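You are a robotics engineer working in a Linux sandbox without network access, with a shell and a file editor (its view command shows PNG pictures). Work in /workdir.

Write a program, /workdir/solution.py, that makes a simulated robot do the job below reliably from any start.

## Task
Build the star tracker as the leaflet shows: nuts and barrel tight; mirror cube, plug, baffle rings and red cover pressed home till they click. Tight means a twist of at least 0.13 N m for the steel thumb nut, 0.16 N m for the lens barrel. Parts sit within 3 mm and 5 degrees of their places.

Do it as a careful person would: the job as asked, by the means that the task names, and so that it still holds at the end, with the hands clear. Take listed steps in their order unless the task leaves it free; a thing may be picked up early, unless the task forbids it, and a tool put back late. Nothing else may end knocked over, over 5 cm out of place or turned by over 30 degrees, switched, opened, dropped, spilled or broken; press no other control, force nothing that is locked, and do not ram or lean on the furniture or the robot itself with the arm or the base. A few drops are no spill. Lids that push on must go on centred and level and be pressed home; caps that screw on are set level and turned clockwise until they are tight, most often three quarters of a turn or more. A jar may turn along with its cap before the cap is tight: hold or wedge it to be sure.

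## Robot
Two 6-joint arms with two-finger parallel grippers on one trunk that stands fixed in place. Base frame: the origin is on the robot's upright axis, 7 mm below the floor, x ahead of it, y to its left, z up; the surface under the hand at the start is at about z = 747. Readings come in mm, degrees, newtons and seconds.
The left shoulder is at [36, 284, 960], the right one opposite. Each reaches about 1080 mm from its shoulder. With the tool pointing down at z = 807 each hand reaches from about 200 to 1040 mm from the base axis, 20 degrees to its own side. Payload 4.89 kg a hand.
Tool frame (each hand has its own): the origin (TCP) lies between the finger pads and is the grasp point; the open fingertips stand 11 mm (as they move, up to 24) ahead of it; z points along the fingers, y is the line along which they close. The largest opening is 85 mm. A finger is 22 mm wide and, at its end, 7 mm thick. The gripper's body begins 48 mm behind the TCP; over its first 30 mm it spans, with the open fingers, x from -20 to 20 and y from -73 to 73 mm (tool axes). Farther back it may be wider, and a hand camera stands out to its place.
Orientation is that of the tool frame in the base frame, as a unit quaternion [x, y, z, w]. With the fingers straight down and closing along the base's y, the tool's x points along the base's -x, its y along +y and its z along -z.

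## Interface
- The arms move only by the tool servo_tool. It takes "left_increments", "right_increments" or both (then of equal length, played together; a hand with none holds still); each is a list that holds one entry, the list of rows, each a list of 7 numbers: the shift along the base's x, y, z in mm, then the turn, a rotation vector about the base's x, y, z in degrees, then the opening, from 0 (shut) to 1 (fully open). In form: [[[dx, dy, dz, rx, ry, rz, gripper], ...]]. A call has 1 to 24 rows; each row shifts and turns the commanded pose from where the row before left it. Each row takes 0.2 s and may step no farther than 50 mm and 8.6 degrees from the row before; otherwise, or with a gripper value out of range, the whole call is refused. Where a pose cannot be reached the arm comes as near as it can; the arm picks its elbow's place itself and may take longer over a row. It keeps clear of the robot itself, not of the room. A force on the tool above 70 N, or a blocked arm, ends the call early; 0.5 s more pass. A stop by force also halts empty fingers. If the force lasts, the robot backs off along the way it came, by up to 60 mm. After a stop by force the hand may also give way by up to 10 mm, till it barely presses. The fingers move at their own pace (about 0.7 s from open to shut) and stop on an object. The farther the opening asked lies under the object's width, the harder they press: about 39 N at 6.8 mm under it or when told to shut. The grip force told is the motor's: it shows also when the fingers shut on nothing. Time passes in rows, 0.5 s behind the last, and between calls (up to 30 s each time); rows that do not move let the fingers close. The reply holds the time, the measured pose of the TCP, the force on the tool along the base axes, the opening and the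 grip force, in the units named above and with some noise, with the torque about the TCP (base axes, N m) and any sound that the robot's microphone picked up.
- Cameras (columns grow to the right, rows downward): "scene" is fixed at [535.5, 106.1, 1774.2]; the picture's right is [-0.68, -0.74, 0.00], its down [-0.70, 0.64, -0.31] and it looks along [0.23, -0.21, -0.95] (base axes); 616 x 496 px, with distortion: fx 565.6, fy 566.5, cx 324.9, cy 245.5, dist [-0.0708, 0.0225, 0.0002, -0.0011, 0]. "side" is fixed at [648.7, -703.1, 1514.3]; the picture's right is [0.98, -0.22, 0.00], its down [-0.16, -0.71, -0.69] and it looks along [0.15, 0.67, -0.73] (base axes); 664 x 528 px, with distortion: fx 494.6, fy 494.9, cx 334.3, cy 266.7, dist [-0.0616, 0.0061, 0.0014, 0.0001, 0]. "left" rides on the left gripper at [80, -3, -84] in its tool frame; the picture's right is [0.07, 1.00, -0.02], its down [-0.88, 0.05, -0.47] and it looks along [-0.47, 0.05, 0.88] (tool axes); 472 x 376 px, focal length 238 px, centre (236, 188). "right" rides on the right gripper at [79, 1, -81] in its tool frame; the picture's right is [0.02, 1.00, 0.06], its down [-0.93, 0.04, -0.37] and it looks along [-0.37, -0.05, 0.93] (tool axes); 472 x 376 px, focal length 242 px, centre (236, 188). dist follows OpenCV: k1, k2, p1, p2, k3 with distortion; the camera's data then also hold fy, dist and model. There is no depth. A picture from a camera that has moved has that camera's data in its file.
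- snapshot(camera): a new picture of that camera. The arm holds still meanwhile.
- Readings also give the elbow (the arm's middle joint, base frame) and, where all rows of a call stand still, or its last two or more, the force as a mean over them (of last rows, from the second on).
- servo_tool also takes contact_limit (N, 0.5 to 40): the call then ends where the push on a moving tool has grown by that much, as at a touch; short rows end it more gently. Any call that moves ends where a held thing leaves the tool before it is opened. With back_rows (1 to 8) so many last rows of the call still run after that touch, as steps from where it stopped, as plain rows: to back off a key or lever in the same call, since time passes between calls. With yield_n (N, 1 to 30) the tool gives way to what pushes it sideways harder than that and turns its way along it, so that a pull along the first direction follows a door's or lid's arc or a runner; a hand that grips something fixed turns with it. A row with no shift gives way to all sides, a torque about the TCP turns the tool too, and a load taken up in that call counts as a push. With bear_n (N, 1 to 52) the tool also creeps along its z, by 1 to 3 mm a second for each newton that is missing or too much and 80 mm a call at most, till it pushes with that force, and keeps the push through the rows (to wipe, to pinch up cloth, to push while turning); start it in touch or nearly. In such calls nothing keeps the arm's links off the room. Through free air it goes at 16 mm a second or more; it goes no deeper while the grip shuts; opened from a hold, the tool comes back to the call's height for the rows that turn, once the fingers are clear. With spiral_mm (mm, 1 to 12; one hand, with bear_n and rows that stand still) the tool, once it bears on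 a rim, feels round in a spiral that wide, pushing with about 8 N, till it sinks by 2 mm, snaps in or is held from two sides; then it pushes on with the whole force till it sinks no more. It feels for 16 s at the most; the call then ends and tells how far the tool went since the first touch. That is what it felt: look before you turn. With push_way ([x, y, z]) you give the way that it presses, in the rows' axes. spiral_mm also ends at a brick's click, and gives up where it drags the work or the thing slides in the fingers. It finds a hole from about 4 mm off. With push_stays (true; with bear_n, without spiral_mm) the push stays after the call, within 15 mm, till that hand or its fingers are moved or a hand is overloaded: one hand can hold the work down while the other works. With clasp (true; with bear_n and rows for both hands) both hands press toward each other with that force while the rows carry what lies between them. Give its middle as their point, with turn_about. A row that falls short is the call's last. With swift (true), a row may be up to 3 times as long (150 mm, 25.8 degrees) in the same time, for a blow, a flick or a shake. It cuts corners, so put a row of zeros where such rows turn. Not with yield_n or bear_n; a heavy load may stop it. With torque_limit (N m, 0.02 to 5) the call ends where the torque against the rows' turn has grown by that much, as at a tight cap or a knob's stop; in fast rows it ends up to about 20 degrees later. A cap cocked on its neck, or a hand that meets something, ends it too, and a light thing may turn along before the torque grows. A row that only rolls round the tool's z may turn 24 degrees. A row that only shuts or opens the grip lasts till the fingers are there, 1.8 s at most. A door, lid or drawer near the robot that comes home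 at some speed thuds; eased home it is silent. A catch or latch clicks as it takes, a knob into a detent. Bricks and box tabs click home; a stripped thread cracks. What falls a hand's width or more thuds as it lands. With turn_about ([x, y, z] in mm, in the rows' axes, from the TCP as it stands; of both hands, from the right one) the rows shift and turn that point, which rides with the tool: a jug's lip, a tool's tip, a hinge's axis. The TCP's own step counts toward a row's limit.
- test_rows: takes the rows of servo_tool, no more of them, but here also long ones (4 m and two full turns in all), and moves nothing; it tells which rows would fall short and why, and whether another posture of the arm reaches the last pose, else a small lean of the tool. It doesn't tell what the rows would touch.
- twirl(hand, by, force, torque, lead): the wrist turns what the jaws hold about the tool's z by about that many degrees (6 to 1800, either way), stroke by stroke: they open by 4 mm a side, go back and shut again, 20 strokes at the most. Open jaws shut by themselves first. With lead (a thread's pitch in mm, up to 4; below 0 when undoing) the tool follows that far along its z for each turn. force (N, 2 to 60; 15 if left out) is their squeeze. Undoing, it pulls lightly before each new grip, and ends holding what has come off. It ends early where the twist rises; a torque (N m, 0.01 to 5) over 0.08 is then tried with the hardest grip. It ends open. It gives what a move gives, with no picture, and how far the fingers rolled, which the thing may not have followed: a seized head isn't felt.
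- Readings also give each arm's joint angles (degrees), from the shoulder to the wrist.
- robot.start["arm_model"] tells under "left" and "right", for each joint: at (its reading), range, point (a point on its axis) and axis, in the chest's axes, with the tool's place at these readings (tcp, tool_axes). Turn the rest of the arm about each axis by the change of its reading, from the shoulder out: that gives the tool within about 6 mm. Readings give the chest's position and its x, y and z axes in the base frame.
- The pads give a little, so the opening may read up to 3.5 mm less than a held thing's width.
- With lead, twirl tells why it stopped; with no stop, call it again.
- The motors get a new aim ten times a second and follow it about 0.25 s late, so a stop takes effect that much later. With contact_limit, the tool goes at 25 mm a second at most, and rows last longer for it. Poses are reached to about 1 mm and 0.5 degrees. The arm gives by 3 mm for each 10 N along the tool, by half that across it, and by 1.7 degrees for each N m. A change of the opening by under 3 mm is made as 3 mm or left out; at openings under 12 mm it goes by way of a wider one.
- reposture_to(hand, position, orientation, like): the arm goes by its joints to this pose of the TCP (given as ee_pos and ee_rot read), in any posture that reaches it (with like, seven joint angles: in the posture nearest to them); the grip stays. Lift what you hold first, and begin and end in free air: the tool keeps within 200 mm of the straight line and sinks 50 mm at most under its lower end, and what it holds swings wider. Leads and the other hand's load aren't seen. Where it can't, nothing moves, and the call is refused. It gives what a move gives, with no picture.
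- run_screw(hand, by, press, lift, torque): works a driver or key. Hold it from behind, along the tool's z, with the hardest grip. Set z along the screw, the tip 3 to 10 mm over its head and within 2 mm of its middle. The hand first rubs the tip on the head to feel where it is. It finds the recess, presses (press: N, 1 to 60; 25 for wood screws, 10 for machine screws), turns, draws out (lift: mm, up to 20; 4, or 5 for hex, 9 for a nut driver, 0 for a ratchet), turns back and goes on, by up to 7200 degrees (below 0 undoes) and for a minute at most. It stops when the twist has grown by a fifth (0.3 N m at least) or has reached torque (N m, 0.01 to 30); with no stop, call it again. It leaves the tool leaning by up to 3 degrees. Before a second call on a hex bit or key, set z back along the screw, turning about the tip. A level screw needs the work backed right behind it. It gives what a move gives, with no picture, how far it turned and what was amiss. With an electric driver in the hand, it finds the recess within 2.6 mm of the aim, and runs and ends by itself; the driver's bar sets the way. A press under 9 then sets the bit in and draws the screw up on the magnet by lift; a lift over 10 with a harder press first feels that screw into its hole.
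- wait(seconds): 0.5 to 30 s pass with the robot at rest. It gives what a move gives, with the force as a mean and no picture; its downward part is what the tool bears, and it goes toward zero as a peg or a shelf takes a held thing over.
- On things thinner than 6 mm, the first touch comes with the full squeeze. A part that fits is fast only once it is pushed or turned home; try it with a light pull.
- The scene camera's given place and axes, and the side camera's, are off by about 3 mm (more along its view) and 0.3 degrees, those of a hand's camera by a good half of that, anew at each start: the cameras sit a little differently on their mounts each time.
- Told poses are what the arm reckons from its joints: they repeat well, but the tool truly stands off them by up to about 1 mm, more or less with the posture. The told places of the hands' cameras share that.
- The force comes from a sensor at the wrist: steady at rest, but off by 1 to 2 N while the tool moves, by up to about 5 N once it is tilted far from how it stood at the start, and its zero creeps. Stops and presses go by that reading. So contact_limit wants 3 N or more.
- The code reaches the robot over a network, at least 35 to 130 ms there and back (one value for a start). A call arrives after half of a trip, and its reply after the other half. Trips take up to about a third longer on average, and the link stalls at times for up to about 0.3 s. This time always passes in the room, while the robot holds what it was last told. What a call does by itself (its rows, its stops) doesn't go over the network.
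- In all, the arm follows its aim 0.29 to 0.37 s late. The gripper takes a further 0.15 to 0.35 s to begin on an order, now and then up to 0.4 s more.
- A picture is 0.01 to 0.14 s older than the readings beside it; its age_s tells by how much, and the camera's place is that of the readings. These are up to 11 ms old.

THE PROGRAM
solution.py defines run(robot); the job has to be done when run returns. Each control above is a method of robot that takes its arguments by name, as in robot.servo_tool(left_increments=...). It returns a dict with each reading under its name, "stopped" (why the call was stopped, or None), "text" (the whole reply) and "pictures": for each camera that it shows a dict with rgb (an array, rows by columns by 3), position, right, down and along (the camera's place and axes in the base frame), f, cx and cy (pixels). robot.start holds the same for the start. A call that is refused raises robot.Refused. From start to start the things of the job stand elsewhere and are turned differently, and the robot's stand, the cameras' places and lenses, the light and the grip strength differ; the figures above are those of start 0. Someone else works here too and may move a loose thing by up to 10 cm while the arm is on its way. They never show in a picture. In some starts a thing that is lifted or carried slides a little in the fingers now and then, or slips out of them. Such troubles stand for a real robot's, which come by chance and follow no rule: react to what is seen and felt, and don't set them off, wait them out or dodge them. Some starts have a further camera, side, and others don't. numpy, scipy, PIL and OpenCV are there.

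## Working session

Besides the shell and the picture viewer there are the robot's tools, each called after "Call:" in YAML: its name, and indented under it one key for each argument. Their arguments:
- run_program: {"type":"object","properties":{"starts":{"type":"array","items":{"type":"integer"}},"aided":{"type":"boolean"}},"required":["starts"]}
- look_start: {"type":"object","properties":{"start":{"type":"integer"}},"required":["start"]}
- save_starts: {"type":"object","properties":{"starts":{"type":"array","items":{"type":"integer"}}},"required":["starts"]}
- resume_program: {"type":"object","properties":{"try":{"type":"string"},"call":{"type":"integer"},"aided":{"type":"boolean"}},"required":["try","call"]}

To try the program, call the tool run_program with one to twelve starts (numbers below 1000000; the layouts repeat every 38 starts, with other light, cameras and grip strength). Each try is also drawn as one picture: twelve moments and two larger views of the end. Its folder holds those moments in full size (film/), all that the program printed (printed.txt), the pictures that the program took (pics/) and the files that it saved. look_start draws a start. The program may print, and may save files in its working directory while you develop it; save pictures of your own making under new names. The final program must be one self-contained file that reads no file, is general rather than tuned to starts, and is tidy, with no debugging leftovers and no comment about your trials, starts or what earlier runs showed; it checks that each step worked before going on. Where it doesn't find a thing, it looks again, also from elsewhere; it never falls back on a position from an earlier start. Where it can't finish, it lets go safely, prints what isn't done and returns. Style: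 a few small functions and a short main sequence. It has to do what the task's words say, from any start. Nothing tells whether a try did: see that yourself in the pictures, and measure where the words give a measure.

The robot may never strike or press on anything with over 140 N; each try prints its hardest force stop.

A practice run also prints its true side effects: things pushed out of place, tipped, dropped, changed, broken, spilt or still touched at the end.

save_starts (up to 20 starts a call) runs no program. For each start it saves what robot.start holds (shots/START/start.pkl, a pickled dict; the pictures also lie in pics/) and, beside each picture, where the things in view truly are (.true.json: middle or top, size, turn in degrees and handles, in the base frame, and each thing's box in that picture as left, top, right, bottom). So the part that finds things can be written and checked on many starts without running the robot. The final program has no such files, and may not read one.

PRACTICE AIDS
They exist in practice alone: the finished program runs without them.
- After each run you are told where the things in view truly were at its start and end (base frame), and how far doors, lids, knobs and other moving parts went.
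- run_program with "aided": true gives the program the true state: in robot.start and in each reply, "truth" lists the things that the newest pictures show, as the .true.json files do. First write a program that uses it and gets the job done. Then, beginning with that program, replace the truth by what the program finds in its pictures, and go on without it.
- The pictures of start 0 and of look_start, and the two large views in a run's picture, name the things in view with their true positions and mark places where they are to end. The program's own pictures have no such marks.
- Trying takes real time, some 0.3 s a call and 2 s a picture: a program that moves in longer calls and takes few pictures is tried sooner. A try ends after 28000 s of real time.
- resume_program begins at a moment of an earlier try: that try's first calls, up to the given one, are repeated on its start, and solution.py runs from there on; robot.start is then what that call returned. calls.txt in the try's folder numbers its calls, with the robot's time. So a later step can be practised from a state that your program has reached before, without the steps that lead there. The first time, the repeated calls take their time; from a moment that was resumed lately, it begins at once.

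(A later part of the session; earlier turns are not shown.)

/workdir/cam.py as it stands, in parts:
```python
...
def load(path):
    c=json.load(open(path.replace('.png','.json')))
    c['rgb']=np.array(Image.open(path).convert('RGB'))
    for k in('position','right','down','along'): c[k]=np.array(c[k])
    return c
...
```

View /workdir/v/board209.png

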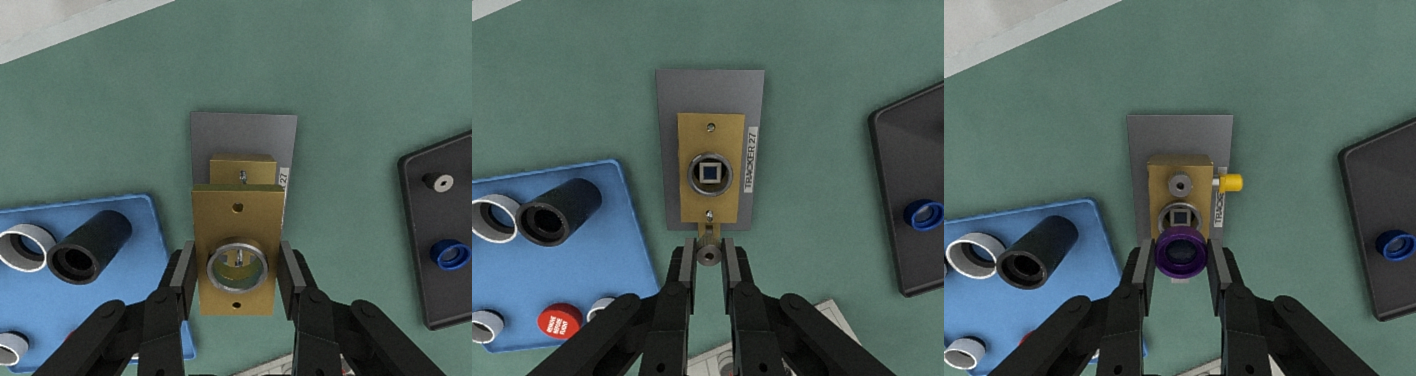

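View /workdir/v/leaflets036.png

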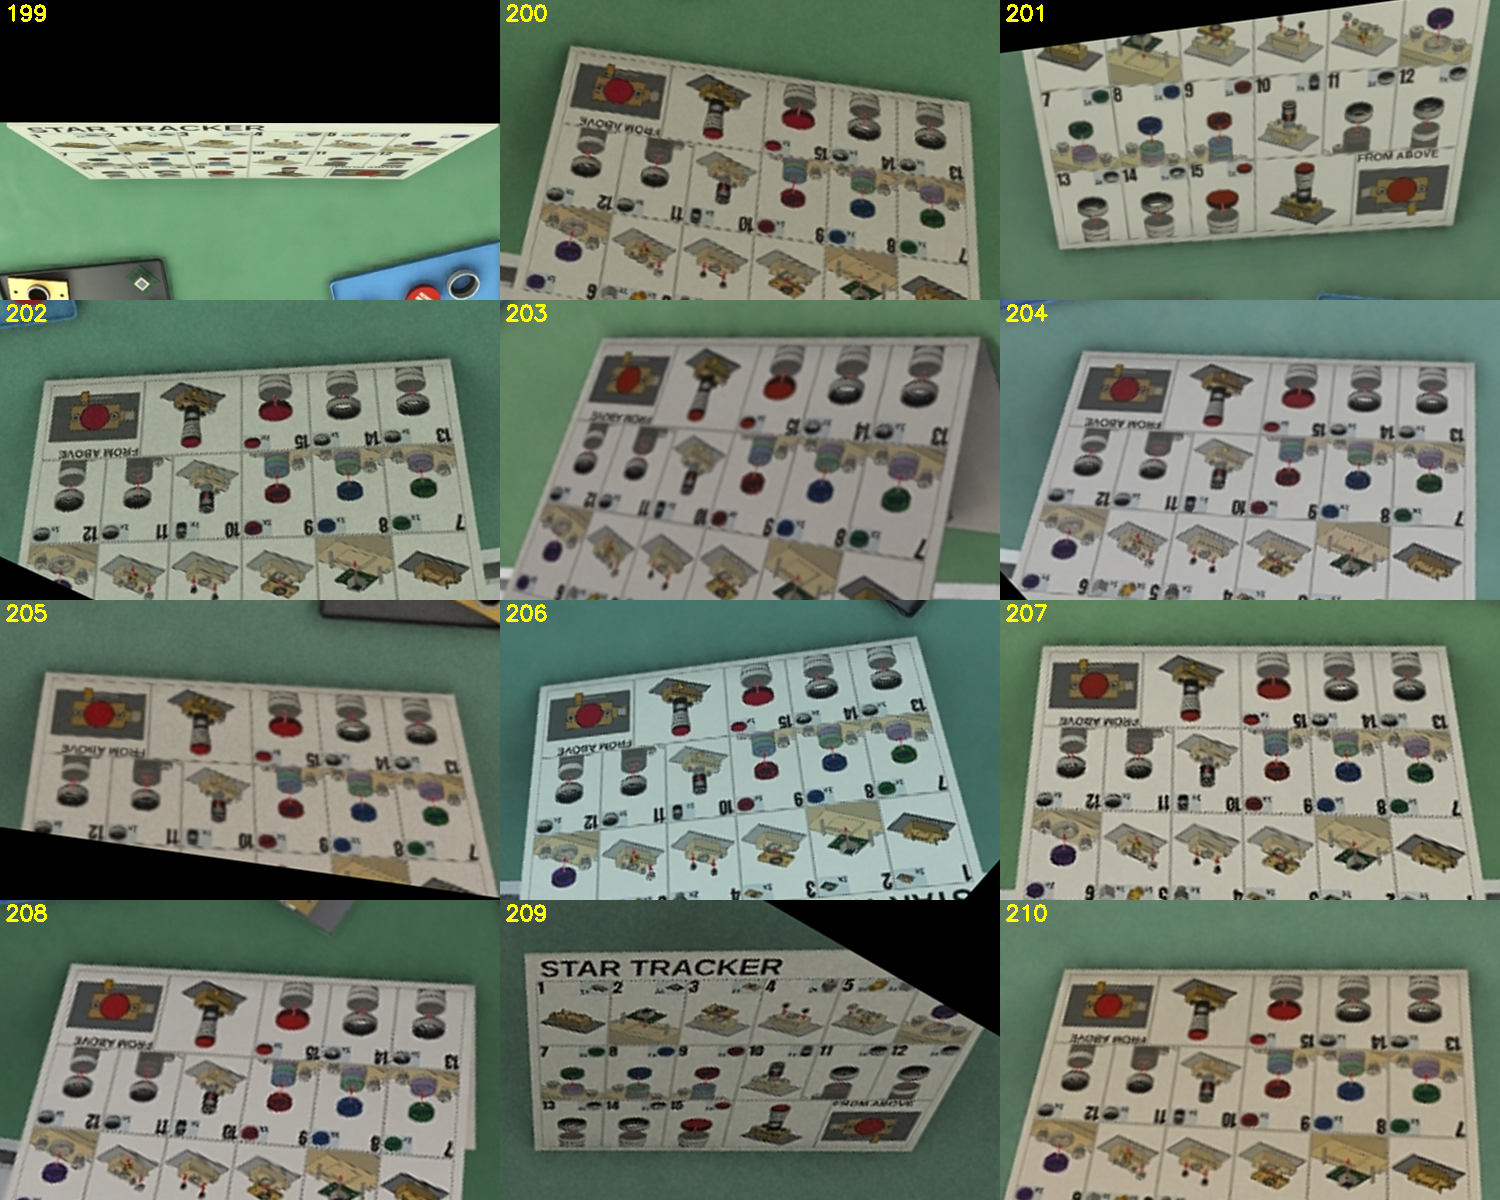

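Call:
run_program:
  starts: [211,212,213,214,215,216,217,218,219,220,221,222]

```text
start 211: the program ran to its end; ended at 994 s after 524 calls; force stops 0; side effects: none; picture: runs/037_start211/film.png
truly, at the start (base frame, mm): tracker housing middle [739.0, 127.0, 762.0], turned -44.0 degrees; detector board middle [882.0, 418.0, 741.0], turned 123.0 degrees; lens mount middle [813.0, 509.0, 744.0], turned -65.0 degrees; purple lens cell middle [795.0, 385.0, 742.0], turned 73.0 degrees; green lens cell middle [841.0, 356.0, 742.0], turned -59.0 degrees; blue lens cell middle [751.0, 437.0, 742.0], turned 30.0 degrees; red lens cell middle [760.0, 490.0, 742.0], turned 114.0 degrees; steel thumb nut middle [779.0, 287.0, 743.0], turned -132.0 degrees; steel thumb nut middle [743.0, 342.0, 743.0], turned 103.0 degrees; lens barrel middle [786.0, -74.0, 764.0], turned 65.0 degrees; smallest baffle ring middle [949.0, -162.0, 745.0], turned -38.0 degrees; small baffle ring middle [871.0, 1.0, 745.0], turned -52.0 degrees; large baffle ring middle [917.0, -97.0, 745.0], turned -114.0 degrees; largest baffle ring middle [874.0, -220.0, 745.0], turned -156.0 degrees; baffle cover middle [840.0, -142.0, 742.0], turned 90.0 degrees; mirror cube middle [698.0, 411.0, 743.0], turned -119.0 degrees
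truly, at the end (base frame, mm): tracker housing middle [751.0, 51.0, 762.0], turned -139.0 degrees; detector board middle [752.0, 51.0, 770.0], turned 41.0 degrees; lens mount middle [752.0, 51.0, 778.0], turned 41.0 degrees; purple lens cell middle [752.0, 51.0, 790.0], turned 98.0 degrees; green lens cell middle [752.0, 51.0, 801.0], turned -33.0 degrees; blue lens cell middle [752.0, 51.0, 811.0], turned 41.0 degrees; red lens cell middle [752.0, 51.0, 822.0], turned 125.0 degrees; steel thumb nut middle [724.0, 28.0, 789.0], turned -87.0 degrees; steel thumb nut middle [779.0, 75.0, 789.0], turned 134.0 degrees; lens barrel middle [752.0, 51.0, 810.0], turned 3.0 degrees; smallest baffle ring middle [752.0, 51.0, 844.0], turned 3.0 degrees; small baffle ring middle [752.0, 51.0, 860.0], turned 48.0 degrees; large baffle ring middle [752.0, 51.0, 875.0], turned -89.0 degrees; largest baffle ring middle [752.0, 51.0, 890.0], turned -101.0 degrees; baffle cover middle [752.0, 51.0, 903.0], turned 116.0 degrees; mirror cube middle [800.0, 94.0, 768.0], turned -49.0 degrees
The star tracker is built.

start 212: the program ran to its end; ended at 979 s after 513 calls; force stops 0; side effects: none; picture: runs/037_start212/film.png
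truly, at the start (base frame, mm): tracker housing middle [667.0, -45.0, 774.0], turned 83.0 degrees; detector board middle [827.0, 176.0, 753.0], turned 89.0 degrees; lens mount middle [784.0, 308.0, 756.0], turned -94.0 degrees; purple lens cell middle [708.0, 299.0, 754.0], turned -78.0 degrees; green lens cell middle [728.0, 140.0, 754.0], turned 82.0 degrees; blue lens cell middle [744.0, 187.0, 754.0], turned 19.0 degrees; red lens cell middle [714.0, 239.0, 754.0], turned 67.0 degrees; steel thumb nut middle [650.0, 116.0, 756.0], turned 164.0 degrees; steel thumb nut middle [661.0, 183.0, 756.0], turned 120.0 degrees; lens barrel middle [762.0, -223.0, 776.0], turned -66.0 degrees; smallest baffle ring middle [713.0, -259.0, 757.0], turned 51.0 degrees; small baffle ring middle [763.0, -430.0, 757.0], turned -96.0 degrees; large baffle ring middle [680.0, -329.0, 757.0], turned 16.0 degrees; largest baffle ring middle [832.0, -355.0, 757.0], turned 160.0 degrees; baffle cover middle [848.0, -275.0, 754.0], turned 166.0 degrees; mirror cube middle [625.0, 215.0, 755.0], turned -128.0 degrees
truly, at the end (base frame, mm): tracker housing middle [743.0, -18.0, 774.0], turned -179.0 degrees; detector board middle [743.0, -18.0, 783.0], turned 2.0 degrees; lens mount middle [743.0, -18.0, 790.0], turned 2.0 degrees; purple lens cell middle [743.0, -18.0, 802.0], turned -77.0 degrees; green lens cell middle [743.0, -18.0, 813.0], turned 53.0 degrees; blue lens cell middle [743.0, -18.0, 823.0], turned 20.0 degrees; red lens cell middle [744.0, -18.0, 834.0], turned 68.0 degrees; steel thumb nut middle [779.0, -17.0, 801.0], turned -172.0 degrees; steel thumb nut middle [707.0, -19.0, 801.0], turned 125.0 degrees; lens barrel middle [743.0, -18.0, 822.0], turned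 -47.0 degrees; smallest baffle ring middle [743.0, -18.0, 856.0], turned 52.0 degrees; small baffle ring middle [743.0, -18.0, 872.0], turned -155.0 degrees; largest baffle ring middle [743.0, -18.0, 902.0], turned 161.0 degrees; baffle cover middle [743.0, -18.0, 915.0], turned 166.0 degrees; mirror cube middle [807.0, -16.0, 780.0], turned -89.0 degrees; shorting plug middle [719.0, 18.0, 765.0], turned -179.0 degrees
Trying again: the fingers missed the mirror cube
The star tracker is built.

start 213: the program ran to its end; ended at 1058 s after 511 calls; force stops 0; side effects: none; picture: runs/037_start213/film.png
truly, at the start (base frame, mm): tracker housing middle [704.0, -127.0, 768.0], turned -14.0 degrees; detector board middle [872.0, 32.0, 747.0], turned 68.0 degrees; lens mount middle [965.0, 113.0, 750.0], turned -129.0 degrees; purple lens cell middle [889.0, 135.0, 748.0], turned 140.0 degrees; green lens cell middle [906.0, 200.0, 748.0], turned -4.0 degrees; blue lens cell middle [791.0, 47.0, 748.0], turned -134.0 degrees; red lens cell middle [823.0, 92.0, 748.0], turned -31.0 degrees; steel thumb nut middle [724.0, 130.0, 749.0], turned -126.0 degrees; steel thumb nut middle [754.0, 138.0, 749.0], turned -59.0 degrees; lens barrel middle [734.0, -325.0, 770.0], turned 13.0 degrees; smallest baffle ring middle [808.0, -539.0, 751.0], turned -79.0 degrees; small baffle ring middle [701.0, -413.0, 751.0], turned -55.0 degrees; large baffle ring middle [852.0, -349.0, 751.0], turned -152.0 degrees; largest baffle ring middle [687.0, -522.0, 751.0], turned -172.0 degrees; baffle cover middle [864.0, -435.0, 748.0], turned -31.0 degrees; mirror cube middle [826.0, 228.0, 749.0], turned 175.0 degrees
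truly, at the end (base frame, mm): tracker housing middle [733.0, -81.0, 768.0], turned 162.0 degrees; detector board middle [733.0, -81.0, 777.0], turned -18.0 degrees; lens mount middle [732.0, -81.0, 785.0], turned 162.0 degrees; purple lens cell middle [733.0, -81.0, 798.0], turned 138.0 degrees; green lens cell middle [733.0, -81.0, 809.0], turned -7.0 degrees; blue lens cell middle [733.0, -81.0, 820.0], turned 162.0 degrees; red lens cell middle [733.0, -81.0, 831.0], turned -34.0 degrees; steel thumb nut middle [697.0, -70.0, 797.0], turned 32.0 degrees; steel thumb nut middle [769.0, -93.0, 797.0], turned 100.0 degrees; lens barrel middle [732.0, -81.0, 818.0], turned 128.0 degrees; smallest baffle ring middle [732.0, -81.0, 854.0], turned -82.0 degrees; small baffle ring middle [732.0, -81.0, 870.0], turned -57.0 degrees; large baffle ring middle [732.0, -81.0, 886.0], turned 130.0 degrees; largest baffle ring middle [732.0, -81.0, 902.0], turned -115.0 degrees; baffle cover middle [732.0, -81.0, 915.0], turned -34.0 degrees; mirror cube middle [797.0, -102.0, 774.0], turned 162.0 degrees
The star tracker is built.

start 214: the program ran to its end; ended at 1058 s after 519 calls; force stops 0; side effects: none; picture: runs/037_start214/film.png
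truly, at the start (base frame, mm): tracker housing middle [873.0, -204.0, 777.0], turned 147.0 degrees; detector board middle [867.0, -23.0, 757.0], turned -11.0 degrees; lens mount middle [953.0, 124.0, 759.0], turned -130.0 degrees; purple lens cell middle [840.0, 68.0, 758.0], turned -157.0 degrees; green lens cell middle [786.0, 64.0, 758.0], turned 96.0 degrees; blue lens cell middle [923.0, 204.0, 758.0], turned -13.0 degrees; red lens cell middle [867.0, 134.0, 758.0], turned 2.0 degrees; steel thumb nut middle [728.0, 118.0, 759.0], turned 59.0 degrees; steel thumb nut middle [769.0, 130.0, 759.0], turned -43.0 degrees; lens barrel middle [694.0, -348.0, 779.0], turned 116.0 degrees; smallest baffle ring middle [841.0, -530.0, 760.0], turned -19.0 degrees; small baffle ring middle [831.0, -331.0, 760.0], turned -3.0 degrees; large baffle ring middle [703.0, -536.0, 760.0], turned -89.0 degrees; largest baffle ring middle [698.0, -447.0, 760.0], turned 19.0 degrees; baffle cover middle [827.0, -457.0, 758.0], turned 58.0 degrees; mirror cube middle [794.0, 166.0, 759.0], turned 72.0 degrees
truly, at the end (base frame, mm): tracker housing middle [719.0, -81.0, 777.0], turned 166.0 degrees; detector board middle [719.0, -81.0, 785.0], turned -14.0 degrees; lens mount middle [718.0, -81.0, 793.0], turned 166.0 degrees; purple lens cell middle [719.0, -81.0, 805.0], turned -157.0 degrees; green lens cell middle [719.0, -80.0, 815.0], turned 96.0 degrees; blue lens cell middle [719.0, -80.0, 825.0], turned -73.0 degrees; red lens cell middle [719.0, -80.0, 836.0], turned 2.0 degrees; steel thumb nut middle [753.0, -89.0, 803.0], turned -25.0 degrees; steel thumb nut middle [684.0, -72.0, 803.0], turned -135.0 degrees; lens barrel middle [718.0, -81.0, 824.0], turned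 -52.0 degrees; smallest baffle ring middle [718.0, -81.0, 858.0], turned -19.0 degrees; small baffle ring middle [718.0, -81.0, 873.0], turned 59.0 degrees; large baffle ring middle [718.0, -81.0, 888.0], turned -28.0 degrees; largest baffle ring middle [718.0, -81.0, 903.0], turned 22.0 degrees; baffle cover middle [718.0, -81.0, 915.0], turned 59.0 degrees; mirror cube middle [780.0, -96.0, 783.0], turned 76.0 degrees
The star tracker is built.

start 215: the program ran to its end; ended at 993 s after 511 calls; force stops 0; side effects: none; picture: runs/037_start215/film.png
truly, at the start (base frame, mm): tracker housing middle [721.0, 66.0, 781.0], turned -75.0 degrees; detector board middle [856.0, 271.0, 760.0], turned -49.0 degrees; lens mount middle [841.0, 364.0, 763.0], turned -47.0 degrees; purple lens cell middle [767.0, 276.0, 761.0], turned 123.0 degrees; green lens cell middle [802.0, 219.0, 761.0], turned -29.0 degrees; blue lens cell middle [761.0, 430.0, 761.0], turned 96.0 degrees; red lens cell middle [751.0, 341.0, 761.0], turned -115.0 degrees; steel thumb nut middle [705.0, 327.0, 763.0], turned 103.0 degrees; steel thumb nut middle [681.0, 286.0, 763.0], turned 44.0 degrees; lens barrel middle [753.0, -112.0, 783.0], turned 101.0 degrees; smallest baffle ring middle [874.0, -326.0, 764.0], turned 134.0 degrees; small baffle ring middle [753.0, -207.0, 764.0], turned 131.0 degrees; large baffle ring middle [749.0, -287.0, 764.0], turned 155.0 degrees; largest baffle ring middle [860.0, -249.0, 764.0], turned -34.0 degrees; baffle cover middle [875.0, -145.0, 761.0], turned -130.0 degrees; mirror cube middle [688.0, 208.0, 762.0], turned -170.0 degrees
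truly, at the end (base frame, mm): tracker housing middle [746.0, 0.0, 781.0], turned 178.0 degrees; detector board middle [746.0, 0.0, 789.0], turned 178.0 degrees; lens mount middle [746.0, -1.0, 796.0], turned -2.0 degrees; purple lens cell middle [746.0, -1.0, 808.0], turned 122.0 degrees; green lens cell middle [746.0, -1.0, 819.0], turned 44.0 degrees; blue lens cell middle [746.0, -2.0, 829.0], turned 169.0 degrees; red lens cell middle [747.0, -2.0, 839.0], turned -118.0 degrees; steel thumb nut middle [711.0, 1.0, 807.0], turned 95.0 degrees; steel thumb nut middle [781.0, -1.0, 807.0], turned 45.0 degrees; lens barrel middle [746.0, -1.0, 827.0], turned -126.0 degrees; smallest baffle ring middle [746.0, -1.0, 861.0], turned 129.0 degrees; small baffle ring middle [746.0, -1.0, 876.0], turned 127.0 degrees; large baffle ring middle [746.0, -1.0, 891.0], turned 152.0 degrees; largest baffle ring middle [746.0, -1.0, 906.0], turned -36.0 degrees; baffle cover middle [746.0, -1.0, 918.0], turned 167.0 degrees; mirror cube middle [809.0, -2.0, 786.0], turned 178.0 degrees
The star tracker is built.

start 216: the program ran to its end; ended at 1025 s after 518 calls; force stops 0; side effects: none; picture: runs/037_start216/film.png
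truly, at the start (base frame, mm): tracker housing middle [720.0, 166.0, 769.0], turned -166.0 degrees; detector board middle [905.0, 346.0, 749.0], turned 88.0 degrees; lens mount middle [847.0, 482.0, 751.0], turned 102.0 degrees; purple lens cell middle [823.0, 310.0, 749.0], turned 51.0 degrees; green lens cell middle [749.0, 429.0, 749.0], turned -142.0 degrees; blue lens cell middle [797.0, 405.0, 749.0], turned 119.0 degrees; red lens cell middle [753.0, 486.0, 749.0], turned 13.0 degrees; steel thumb nut middle [734.0, 305.0, 751.0], turned -84.0 degrees; steel thumb nut middle [724.0, 332.0, 751.0], turned -59.0 degrees; lens barrel middle [725.0, 22.0, 771.0], turned -18.0 degrees; smallest baffle ring middle [849.0, -202.0, 752.0], turned -145.0 degrees; small baffle ring middle [845.0, -115.0, 752.0], turned 107.0 degrees; large baffle ring middle [723.0, -72.0, 752.0], turned -73.0 degrees; largest baffle ring middle [699.0, -189.0, 752.0], turned -23.0 degrees; baffle cover middle [851.0, 1.0, 749.0], turned -171.0 degrees; mirror cube middle [684.0, 393.0, 750.0], turned 170.0 degrees
truly, at the end (base frame, mm): tracker housing middle [684.0, 143.0, 769.0], turned 178.0 degrees; detector board middle [684.0, 143.0, 778.0], turned -2.0 degrees; lens mount middle [683.0, 143.0, 785.0], turned -2.0 degrees; purple lens cell middle [684.0, 143.0, 798.0], turned 110.0 degrees; green lens cell middle [684.0, 143.0, 808.0], turned -144.0 degrees; blue lens cell middle [684.0, 143.0, 819.0], turned 116.0 degrees; red lens cell middle [684.0, 143.0, 829.0], turned -5.0 degrees; steel thumb nut middle [720.0, 142.0, 796.0], turned -64.0 degrees; steel thumb nut middle [648.0, 144.0, 796.0], turned -89.0 degrees; lens barrel middle [683.0, 143.0, 817.0], turned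 178.0 degrees; smallest baffle ring middle [683.0, 143.0, 852.0], turned 153.0 degrees; small baffle ring middle [683.0, 143.0, 867.0], turned 102.0 degrees; large baffle ring middle [683.0, 143.0, 883.0], turned -86.0 degrees; largest baffle ring middle [683.0, 143.0, 898.0], turned -40.0 degrees; baffle cover middle [683.0, 143.0, 911.0], turned 111.0 degrees; mirror cube middle [749.0, 141.0, 775.0], turned 178.0 degrees
The star tracker is built.

start 217: the program ran to its end; ended at 1085 s after 544 calls; force stops 0; side effects: none; picture: runs/037_start217/film.png
truly, at the start (base frame, mm): tracker housing middle [885.0, -31.0, 772.0], turned -172.0 degrees; detector board middle [934.0, 140.0, 752.0], turned 67.0 degrees; lens mount middle [947.0, 247.0, 754.0], turned -96.0 degrees; purple lens cell middle [856.0, 127.0, 753.0], turned -112.0 degrees; green lens cell middle [860.0, 180.0, 753.0], turned 101.0 degrees; blue lens cell middle [848.0, 306.0, 753.0], turned -177.0 degrees; red lens cell middle [836.0, 259.0, 753.0], turned 108.0 degrees; steel thumb nut middle [770.0, 130.0, 754.0], turned -45.0 degrees; steel thumb nut middle [770.0, 232.0, 754.0], turned -77.0 degrees; lens barrel middle [807.0, -237.0, 774.0], turned -102.0 degrees; smallest baffle ring middle [819.0, -303.0, 755.0], turned 129.0 degrees; small baffle ring middle [944.0, -396.0, 755.0], turned -10.0 degrees; large baffle ring middle [917.0, -238.0, 755.0], turned -101.0 degrees; largest baffle ring middle [799.0, -390.0, 755.0], turned 101.0 degrees; baffle cover middle [940.0, -305.0, 753.0], turned 176.0 degrees; mirror cube middle [759.0, 199.0, 753.0], turned -53.0 degrees
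truly, at the end (base frame, mm): tracker housing middle [762.0, -15.0, 772.0], turned 176.0 degrees; detector board middle [762.0, -15.0, 780.0], turned -4.0 degrees; lens mount middle [761.0, -15.0, 787.0], turned -5.0 degrees; purple lens cell middle [761.0, -15.0, 799.0], turned -176.0 degrees; green lens cell middle [762.0, -16.0, 809.0], turned 97.0 degrees; blue lens cell middle [762.0, -15.0, 820.0], turned 152.0 degrees; red lens cell middle [761.0, -15.0, 830.0], turned 103.0 degrees; steel thumb nut middle [727.0, -13.0, 798.0], turned -139.0 degrees; steel thumb nut middle [797.0, -18.0, 798.0], turned 143.0 degrees; lens barrel middle [761.0, -15.0, 818.0], turned 158.0 degrees; smallest baffle ring middle [761.0, -15.0, 852.0], turned 125.0 degrees; small baffle ring middle [761.0, -15.0, 867.0], turned -13.0 degrees; large baffle ring middle [761.0, -15.0, 882.0], turned -105.0 degrees; largest baffle ring middle [761.0, -15.0, 896.0], turned 96.0 degrees; baffle cover middle [761.0, -15.0, 909.0], turned 171.0 degrees; mirror cube middle [825.0, -20.0, 777.0], turned -95.0 degrees
Trying again: the green lens cell is not where it seemed to be
The star tracker is built.

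start 218: the program ran to its end; ended at 992 s after 501 calls; force stops 0; side effects: none; picture: runs/037_start218/film.png
truly, at the start (base frame, mm): tracker housing middle [887.0, -172.0, 779.0], turned 160.0 degrees; detector board middle [864.0, 48.0, 758.0], turned -134.0 degrees; lens mount middle [883.0, 203.0, 761.0], turned -114.0 degrees; purple lens cell middle [780.0, 59.0, 759.0], turned -162.0 degrees; green lens cell middle [790.0, 137.0, 759.0], turned -70.0 degrees; blue lens cell middle [822.0, 215.0, 759.0], turned 0.0 degrees; red lens cell middle [807.0, 295.0, 759.0], turned 35.0 degrees; steel thumb nut middle [706.0, 111.0, 761.0], turned 59.0 degrees; steel thumb nut middle [737.0, 132.0, 761.0], turned -82.0 degrees; lens barrel middle [702.0, -293.0, 781.0], turned 171.0 degrees; smallest baffle ring middle [802.0, -485.0, 762.0], turned -49.0 degrees; small baffle ring middle [711.0, -374.0, 762.0], turned -135.0 degrees; large baffle ring middle [807.0, -391.0, 762.0], turned -48.0 degrees; largest baffle ring middle [679.0, -469.0, 762.0], turned -174.0 degrees; baffle cover middle [784.0, -293.0, 759.0], turned -24.0 degrees; mirror cube middle [738.0, 226.0, 760.0], turned 0.0 degrees
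truly, at the end (base frame, mm): tracker housing middle [746.0, -46.0, 779.0], turned 174.0 degrees; detector board middle [746.0, -46.0, 788.0], turned 174.0 degrees; lens mount middle [746.0, -47.0, 795.0], turned 174.0 degrees; purple lens cell middle [747.0, -46.0, 808.0], turned 118.0 degrees; green lens cell middle [747.0, -47.0, 818.0], turned -76.0 degrees; blue lens cell middle [746.0, -47.0, 828.0], turned -6.0 degrees; red lens cell middle [746.0, -47.0, 839.0], turned -46.0 degrees; steel thumb nut middle [782.0, -50.0, 806.0], turned 114.0 degrees; steel thumb nut middle [710.0, -43.0, 806.0], turned -46.0 degrees; lens barrel middle [746.0, -47.0, 827.0], turned 112.0 degrees; smallest baffle ring middle [746.0, -47.0, 861.0], turned -40.0 degrees; small baffle ring middle [746.0, -47.0, 877.0], turned -142.0 degrees; large baffle ring middle [746.0, -47.0, 892.0], turned -56.0 degrees; largest baffle ring middle [746.0, -47.0, 907.0], turned -165.0 degrees; baffle cover middle [746.0, -47.0, 920.0], turned -30.0 degrees; mirror cube middle [810.0, -53.0, 785.0], turned -5.0 degrees
The star tracker is built.

start 219: the program ran to its end; ended at 1012 s after 514 calls; force stops 0; side effects: none; picture: runs/037_start219/film.png
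truly, at the start (base frame, mm): tracker housing middle [691.0, 61.0, 766.0], turned -131.0 degrees; detector board middle [862.0, 245.0, 745.0], turned 88.0 degrees; lens mount middle [880.0, 392.0, 748.0], turned -96.0 degrees; purple lens cell middle [790.0, 246.0, 746.0], turned 140.0 degrees; green lens cell middle [789.0, 437.0, 746.0], turned 76.0 degrees; blue lens cell middle [770.0, 314.0, 746.0], turned -82.0 degrees; red lens cell middle [807.0, 358.0, 746.0], turned -141.0 degrees; steel thumb nut middle [712.0, 276.0, 748.0], turned -169.0 degrees; steel thumb nut middle [690.0, 320.0, 748.0], turned 97.0 degrees; lens barrel middle [774.0, -81.0, 768.0], turned -28.0 degrees; smallest baffle ring middle [752.0, -153.0, 749.0], turned 158.0 degrees; small baffle ring middle [910.0, -103.0, 749.0], turned -91.0 degrees; large baffle ring middle [858.0, -181.0, 749.0], turned -63.0 degrees; largest baffle ring middle [716.0, -241.0, 749.0], turned 145.0 degrees; baffle cover middle [836.0, -272.0, 746.0], turned 48.0 degrees; mirror cube middle [715.0, 353.0, 747.0], turned 83.0 degrees
truly, at the end (base frame, mm): tracker housing middle [721.0, 53.0, 766.0], turned 175.0 degrees; detector board middle [721.0, 54.0, 774.0], turned -5.0 degrees; lens mount middle [721.0, 54.0, 782.0], turned 174.0 degrees; purple lens cell middle [721.0, 54.0, 794.0], turned 75.0 degrees; green lens cell middle [722.0, 53.0, 804.0], turned 11.0 degrees; blue lens cell middle [722.0, 53.0, 815.0], turned -88.0 degrees; red lens cell middle [722.0, 53.0, 825.0], turned -147.0 degrees; steel thumb nut middle [686.0, 57.0, 792.0], turned 65.0 degrees; steel thumb nut middle [757.0, 50.0, 792.0], turned -41.0 degrees; lens barrel middle [721.0, 54.0, 813.0], turned -47.0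 degrees; smallest baffle ring middle [721.0, 54.0, 847.0], turned -177.0 degrees; small baffle ring middle [721.0, 54.0, 862.0], turned -171.0 degrees; large baffle ring middle [721.0, 54.0, 878.0], turned -68.0 degrees; largest baffle ring middle [721.0, 54.0, 893.0], turned 139.0 degrees; baffle cover middle [721.0, 54.0, 905.0], turned 43.0 degrees; mirror cube middle [785.0, 47.0, 771.0], turned 85.0 degrees
The star tracker is built.

start 220: the program ran to its end; ended at 2566 s after 874 calls; force stops 0; side effects: star nut0 on the floor; picture: runs/037_start220/film.png
truly, at the start (base frame, mm): tracker housing middle [730.0, -8.0, 772.0], turned -43.0 degrees; detector board middle [847.0, 180.0, 751.0], turned 57.0 degrees; lens mount middle [789.0, 290.0, 754.0], turned -79.0 degrees; purple lens cell middle [722.0, 332.0, 752.0], turned -170.0 degrees; green lens cell middle [723.0, 265.0, 752.0], turned -123.0 degrees; blue lens cell middle [778.0, 152.0, 752.0], turned -105.0 degrees; red lens cell middle [751.0, 212.0, 752.0], turned 108.0 degrees; steel thumb nut middle [684.0, 136.0, 753.0], turned 15.0 degrees; steel thumb nut middle [673.0, 167.0, 753.0], turned 96.0 degrees; lens barrel middle [736.0, -225.0, 774.0], turned 87.0 degrees; smallest baffle ring middle [757.0, -327.0, 755.0], turned -125.0 degrees; small baffle ring middle [902.0, -366.0, 755.0], turned 44.0 degrees; large baffle ring middle [776.0, -392.0, 755.0], turned -30.0 degrees; largest baffle ring middle [869.0, -292.0, 755.0], turned 30.0 degrees; baffle cover middle [885.0, -206.0, 752.0], turned 23.0 degrees; mirror cube middle [643.0, 256.0, 753.0], turned 11.0 degrees
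truly, at the end (base frame, mm): 
Trying again: the left arm was stopped in row 8 (left hand): the held thing left the tool; the commanded pose is now the measured one
Trying again: the near thumb nut is out of reach
Trying again: the near thumb nut cannot be seen
Trying again: the near thumb nut is out of reach
Trying again: the near thumb nut cannot be seen
Trying again: the near thumb nut cannot be seen
Trying again: the near thumb nut cannot be seen
Trying again: the near thumb nut cannot be seen
Trying again: the near thumb nut cannot be seen
Trying again: the near thumb nut is out of reach
Not done: near thumb nut, plug, mirror cube, purple lens cell, green lens cell, blue lens cell, red lens cell, lens barrel, smallest baffle ring, small baffle ring, large baffle ring, largest baffle ring, red cover

start 221: the program ran to its end; ended at 1092 s after 554 calls; force stops 0; side effects: none; picture: runs/037_start221/film.png
truly, at the start (base frame, mm): tracker housing middle [680.0, -241.0, 772.0], turned -37.0 degrees; detector board middle [937.0, -55.0, 750.0], turned 113.0 degrees; lens mount middle [937.0, 90.0, 753.0], turned -94.0 degrees; purple lens cell middle [864.0, 55.0, 751.0], turned -28.0 degrees; green lens cell middle [843.0, -16.0, 751.0], turned -77.0 degrees; blue lens cell middle [859.0, 105.0, 751.0], turned -96.0 degrees; red lens cell middle [842.0, -85.0, 751.0], turned -64.0 degrees; steel thumb nut middle [793.0, 40.0, 753.0], turned -153.0 degrees; steel thumb nut middle [773.0, -8.0, 753.0], turned 41.0 degrees; lens barrel middle [708.0, -451.0, 774.0], turned -14.0 degrees; smallest baffle ring middle [691.0, -538.0, 754.0], turned -26.0 degrees; small baffle ring middle [810.0, -500.0, 754.0], turned 22.0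 degrees; large baffle ring middle [752.0, -668.0, 754.0], turned -161.0 degrees; largest baffle ring middle [782.0, -607.0, 754.0], turned -32.0 degrees; baffle cover middle [663.0, -621.0, 751.0], turned -179.0 degrees; mirror cube middle [763.0, -70.0, 752.0], turned 131.0 degrees
truly, at the end (base frame, mm): tracker housing middle [702.0, -187.0, 772.0], turned 164.0 degrees; detector board middle [702.0, -187.0, 781.0], turned -16.0 degrees; lens mount middle [702.0, -188.0, 788.0], turned -16.0 degrees; purple lens cell middle [702.0, -188.0, 801.0], turned 1.0 degrees; green lens cell middle [702.0, -188.0, 812.0], turned -79.0 degrees; blue lens cell middle [702.0, -187.0, 823.0], turned -96.0 degrees; red lens cell middle [702.0, -187.0, 834.0], turned -155.0 degrees; steel thumb nut middle [738.0, -197.0, 800.0], turned 69.0 degrees; steel thumb nut middle [666.0, -177.0, 800.0], turned -103.0 degrees; lens barrel middle [702.0, -188.0, 821.0], turned -43.0 degrees; smallest baffle ring middle [702.0, -188.0, 857.0], turned -12.0 degrees; small baffle ring middle [702.0, -188.0, 873.0], turned -40.0 degrees; large baffle ring middle [702.0, -188.0, 889.0], turned -101.0 degrees; largest baffle ring middle [702.0, -188.0, 905.0], turned -32.0 degrees; baffle cover middle [702.0, -188.0, 918.0], turned -165.0 degrees; mirror cube middle [766.0, -205.0, 778.0], turned 74.0 degrees
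The star tracker is built.

start 222: the program ran to its end; ended at 1128 s after 553 calls; force stops 0; side effects: none; picture: runs/037_start222/film.png
truly, at the start (base frame, mm): tracker housing middle [764.0, 127.0, 773.0], turned -147.0 degrees; detector board middle [887.0, 393.0, 752.0], turned -176.0 degrees; lens mount middle [818.0, 498.0, 755.0], turned -46.0 degrees; purple lens cell middle [782.0, 428.0, 753.0], turned 41.0 degrees; green lens cell middle [826.0, 371.0, 753.0], turned 38.0 degrees; blue lens cell middle [870.0, 324.0, 753.0], turned -84.0 degrees; red lens cell middle [750.0, 483.0, 753.0], turned 135.0 degrees; steel thumb nut middle [773.0, 287.0, 755.0], turned 72.0 degrees; steel thumb nut middle [786.0, 321.0, 755.0], turned 2.0 degrees; lens barrel middle [793.0, -84.0, 775.0], turned 81.0 degrees; smallest baffle ring middle [1000.0, -214.0, 756.0], turned 93.0 degrees; small baffle ring middle [834.0, -188.0, 756.0], turned 137.0 degrees; large baffle ring middle [899.0, -41.0, 756.0], turned -91.0 degrees; largest baffle ring middle [875.0, -254.0, 756.0], turned 38.0 degrees; baffle cover middle [944.0, -131.0, 753.0], turned 98.0 degrees; mirror cube middle [715.0, 373.0, 754.0], turned -128.0 degrees
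truly, at the end (base frame, mm): tracker housing middle [778.0, 40.0, 773.0], turned -171.0 degrees; detector board middle [778.0, 40.0, 781.0], turned -171.0 degrees; lens mount middle [778.0, 41.0, 788.0], turned 9.0 degrees; purple lens cell middle [778.0, 41.0, 801.0], turned 32.0 degrees; green lens cell middle [778.0, 40.0, 811.0], turned 31.0 degrees; blue lens cell middle [778.0, 41.0, 821.0], turned -28.0 degrees; red lens cell middle [778.0, 40.0, 832.0], turned 129.0 degrees; steel thumb nut middle [813.0, 46.0, 799.0], turned -108.0 degrees; steel thumb nut middle [742.0, 34.0, 799.0], turned -150.0 degrees; lens barrel middle [778.0, 41.0, 820.0], turned 132.0 degrees; smallest baffle ring middle [778.0, 41.0, 854.0], turned 102.0 degrees; small baffle ring middle [778.0, 41.0, 869.0], turned 131.0 degrees; large baffle ring middle [778.0, 41.0, 884.0], turned -81.0 degrees; largest baffle ring middle [778.0, 41.0, 899.0], turned 47.0 degrees; baffle cover middle [778.0, 41.0, 912.0], turned 93.0 degrees; mirror cube middle [841.0, 50.0, 778.0], turned -171.0 degrees
The star tracker is built.
```

View /workdir/runs/037_start220/film.png

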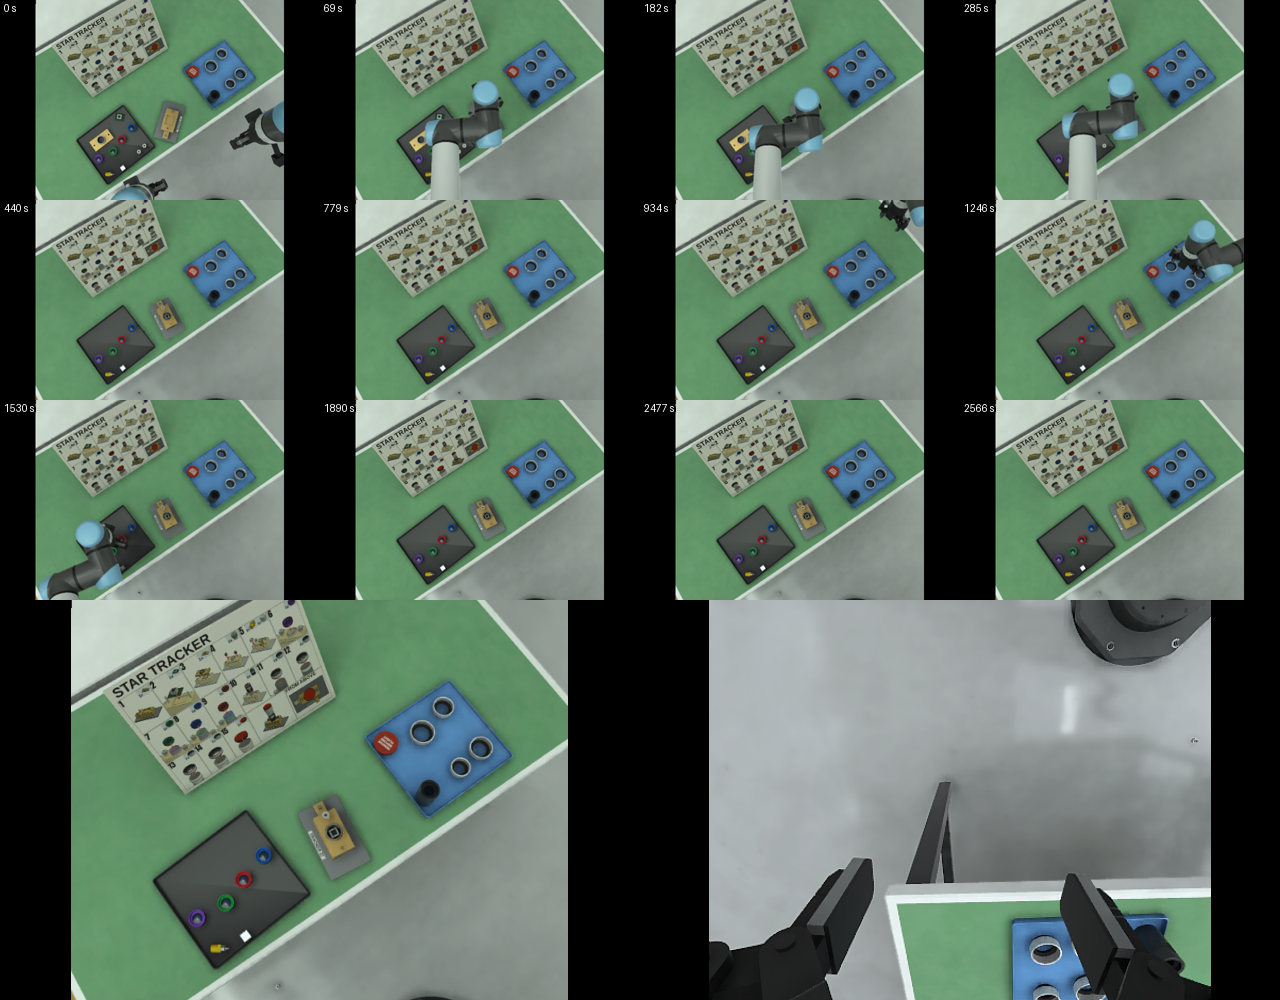

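```bash
cd /workdir; ls runs/037_start220/pics | grep png | head -50 | tr '\n' ' '; sed -n 160,215p runs/037_start220/calls.txt | tr '\n' '|'
```

```text
000_left.png 000_right.png 000_scene.png 000_side.png 004_scene.png 008_left.png 025_left.png 036_right.png 038_right.png 041_right.png 043_right.png 050_left.png 052_left.png 055_left.png 057_left.png 061_scene.png 064_left.png 072_left.png 089_left.png 097_left.png 112_left.png 119_left.png 177_left.png 189_left.png 191_left.png 193_left.png 195_left.png 199_scene.png 201_left.png 203_left.png 205_left.png 207_left.png 211_left.png 213_left.png 215_left.png 217_left.png 220_side.png 222_right.png 224_right.png 226_right.png 228_right.png 232_right.png 234_right.png 236_right.png 238_right.png 241_scene.png 243_right.png 245_right.png 247_right.png 249_right.png 160 361.1 s servo_tool|161 361.1 s snapshot|162 365.0 s servo_tool|163 365.1 s snapshot|164 368.9 s servo_tool|165 369.0 s snapshot|166 382.8 s servo_tool|167 383.9 s servo_tool|168 384.0 s snapshot|169 389.3 s servo_tool|170 389.4 s snapshot|171 393.2 s servo_tool|172 393.3 s snapshot|173 397.1 s servo_tool|174 397.2 s snapshot|175 400.8 s servo_tool|176 400.9 s snapshot|177 413.5 s servo_tool|178 416.1 s servo_tool|179 416.2 s snapshot|180 420.0 s servo_tool|181 420.1 s snapshot|182 423.9 s servo_tool|183 424.0 s snapshot|184 427.9 s servo_tool|185 428.0 s snapshot|186 440.1 s servo_tool|187 440.1 s snapshot|188 445.8 s servo_tool|189 445.9 s snapshot|190 449.7 s servo_tool|191 449.8 s snapshot|192 453.6 s servo_tool|193 453.7 s snapshot|194 457.5 s servo_tool|195 457.6 s snapshot|196 468.8 s servo_tool|197 471.7 s servo_tool|198 471.8 s snapshot|199 475.6 s servo_tool|200 475.7 s snapshot|201 479.5 s servo_tool|202 479.6 s snapshot|203 483.4 s servo_tool|204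 483.5 s snapshot|205 493.9 s servo_tool|206 494.0 s snapshot|207 506.1 s servo_tool|208 506.2 s snapshot|209 509.8 s servo_tool|210 509.9 s snapshot|211 513.7 s servo_tool|212 513.8 s snapshot|213 517.6 s servo_tool|214 517.7 s snapshot|215 529.6 s servo_tool|
```

```bash
cd /workdir && sed -n 135,162p runs/037_start220/calls.txt | tr '\n' '|'; python3 - <<'E'
from PIL import Image
import json
ns=['119_left','177_left','189_left','191_left','193_left','195_left']
W=Image.new('RGB',(472*3,376*2))
for i,n in enumerate(ns):
    W.paste(Image.open(f'runs/037_start220/pics/{n}.png').convert('RGB'),(472*(i%3),376*(i//3)))
    j=json.load(open(f'runs/037_start220/pics/{n}.json')); print(n,j['position'])
W.save('v/drop220.png')
E
```

```text
135 321.1 s servo_tool|136 322.5 s servo_tool|137 323.9 s servo_tool|138 325.3 s servo_tool|139 326.2 s servo_tool|140 327.8 s servo_tool|141 329.1 s servo_tool|142 330.5 s servo_tool|143 331.6 s servo_tool|144 333.0 s servo_tool|145 334.8 s servo_tool|146 336.0 s servo_tool|147 338.8 s servo_tool|148 338.9 s snapshot|149 340.8 s servo_tool|150 341.8 s servo_tool|151 343.3 s servo_tool|152 344.8 s servo_tool|153 346.1 s servo_tool|154 348.5 s servo_tool|155 349.4 s servo_tool|156 350.6 s servo_tool|157 352.1 s servo_tool|158 357.1 s servo_tool|159 357.2 s snapshot|160 361.1 s servo_tool|161 361.1 s snapshot|162 365.0 s servo_tool|119_left [704.7, -0.6, 943.0]
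177_left [604.0, 138.9, 900.6]
189_left [718.1, -78.1, 933.6]
191_left [633.9, -19.7, 915.5]
193_left [675.8, 74.6, 913.9]
195_left [775.5, 46.6, 914.4]
```

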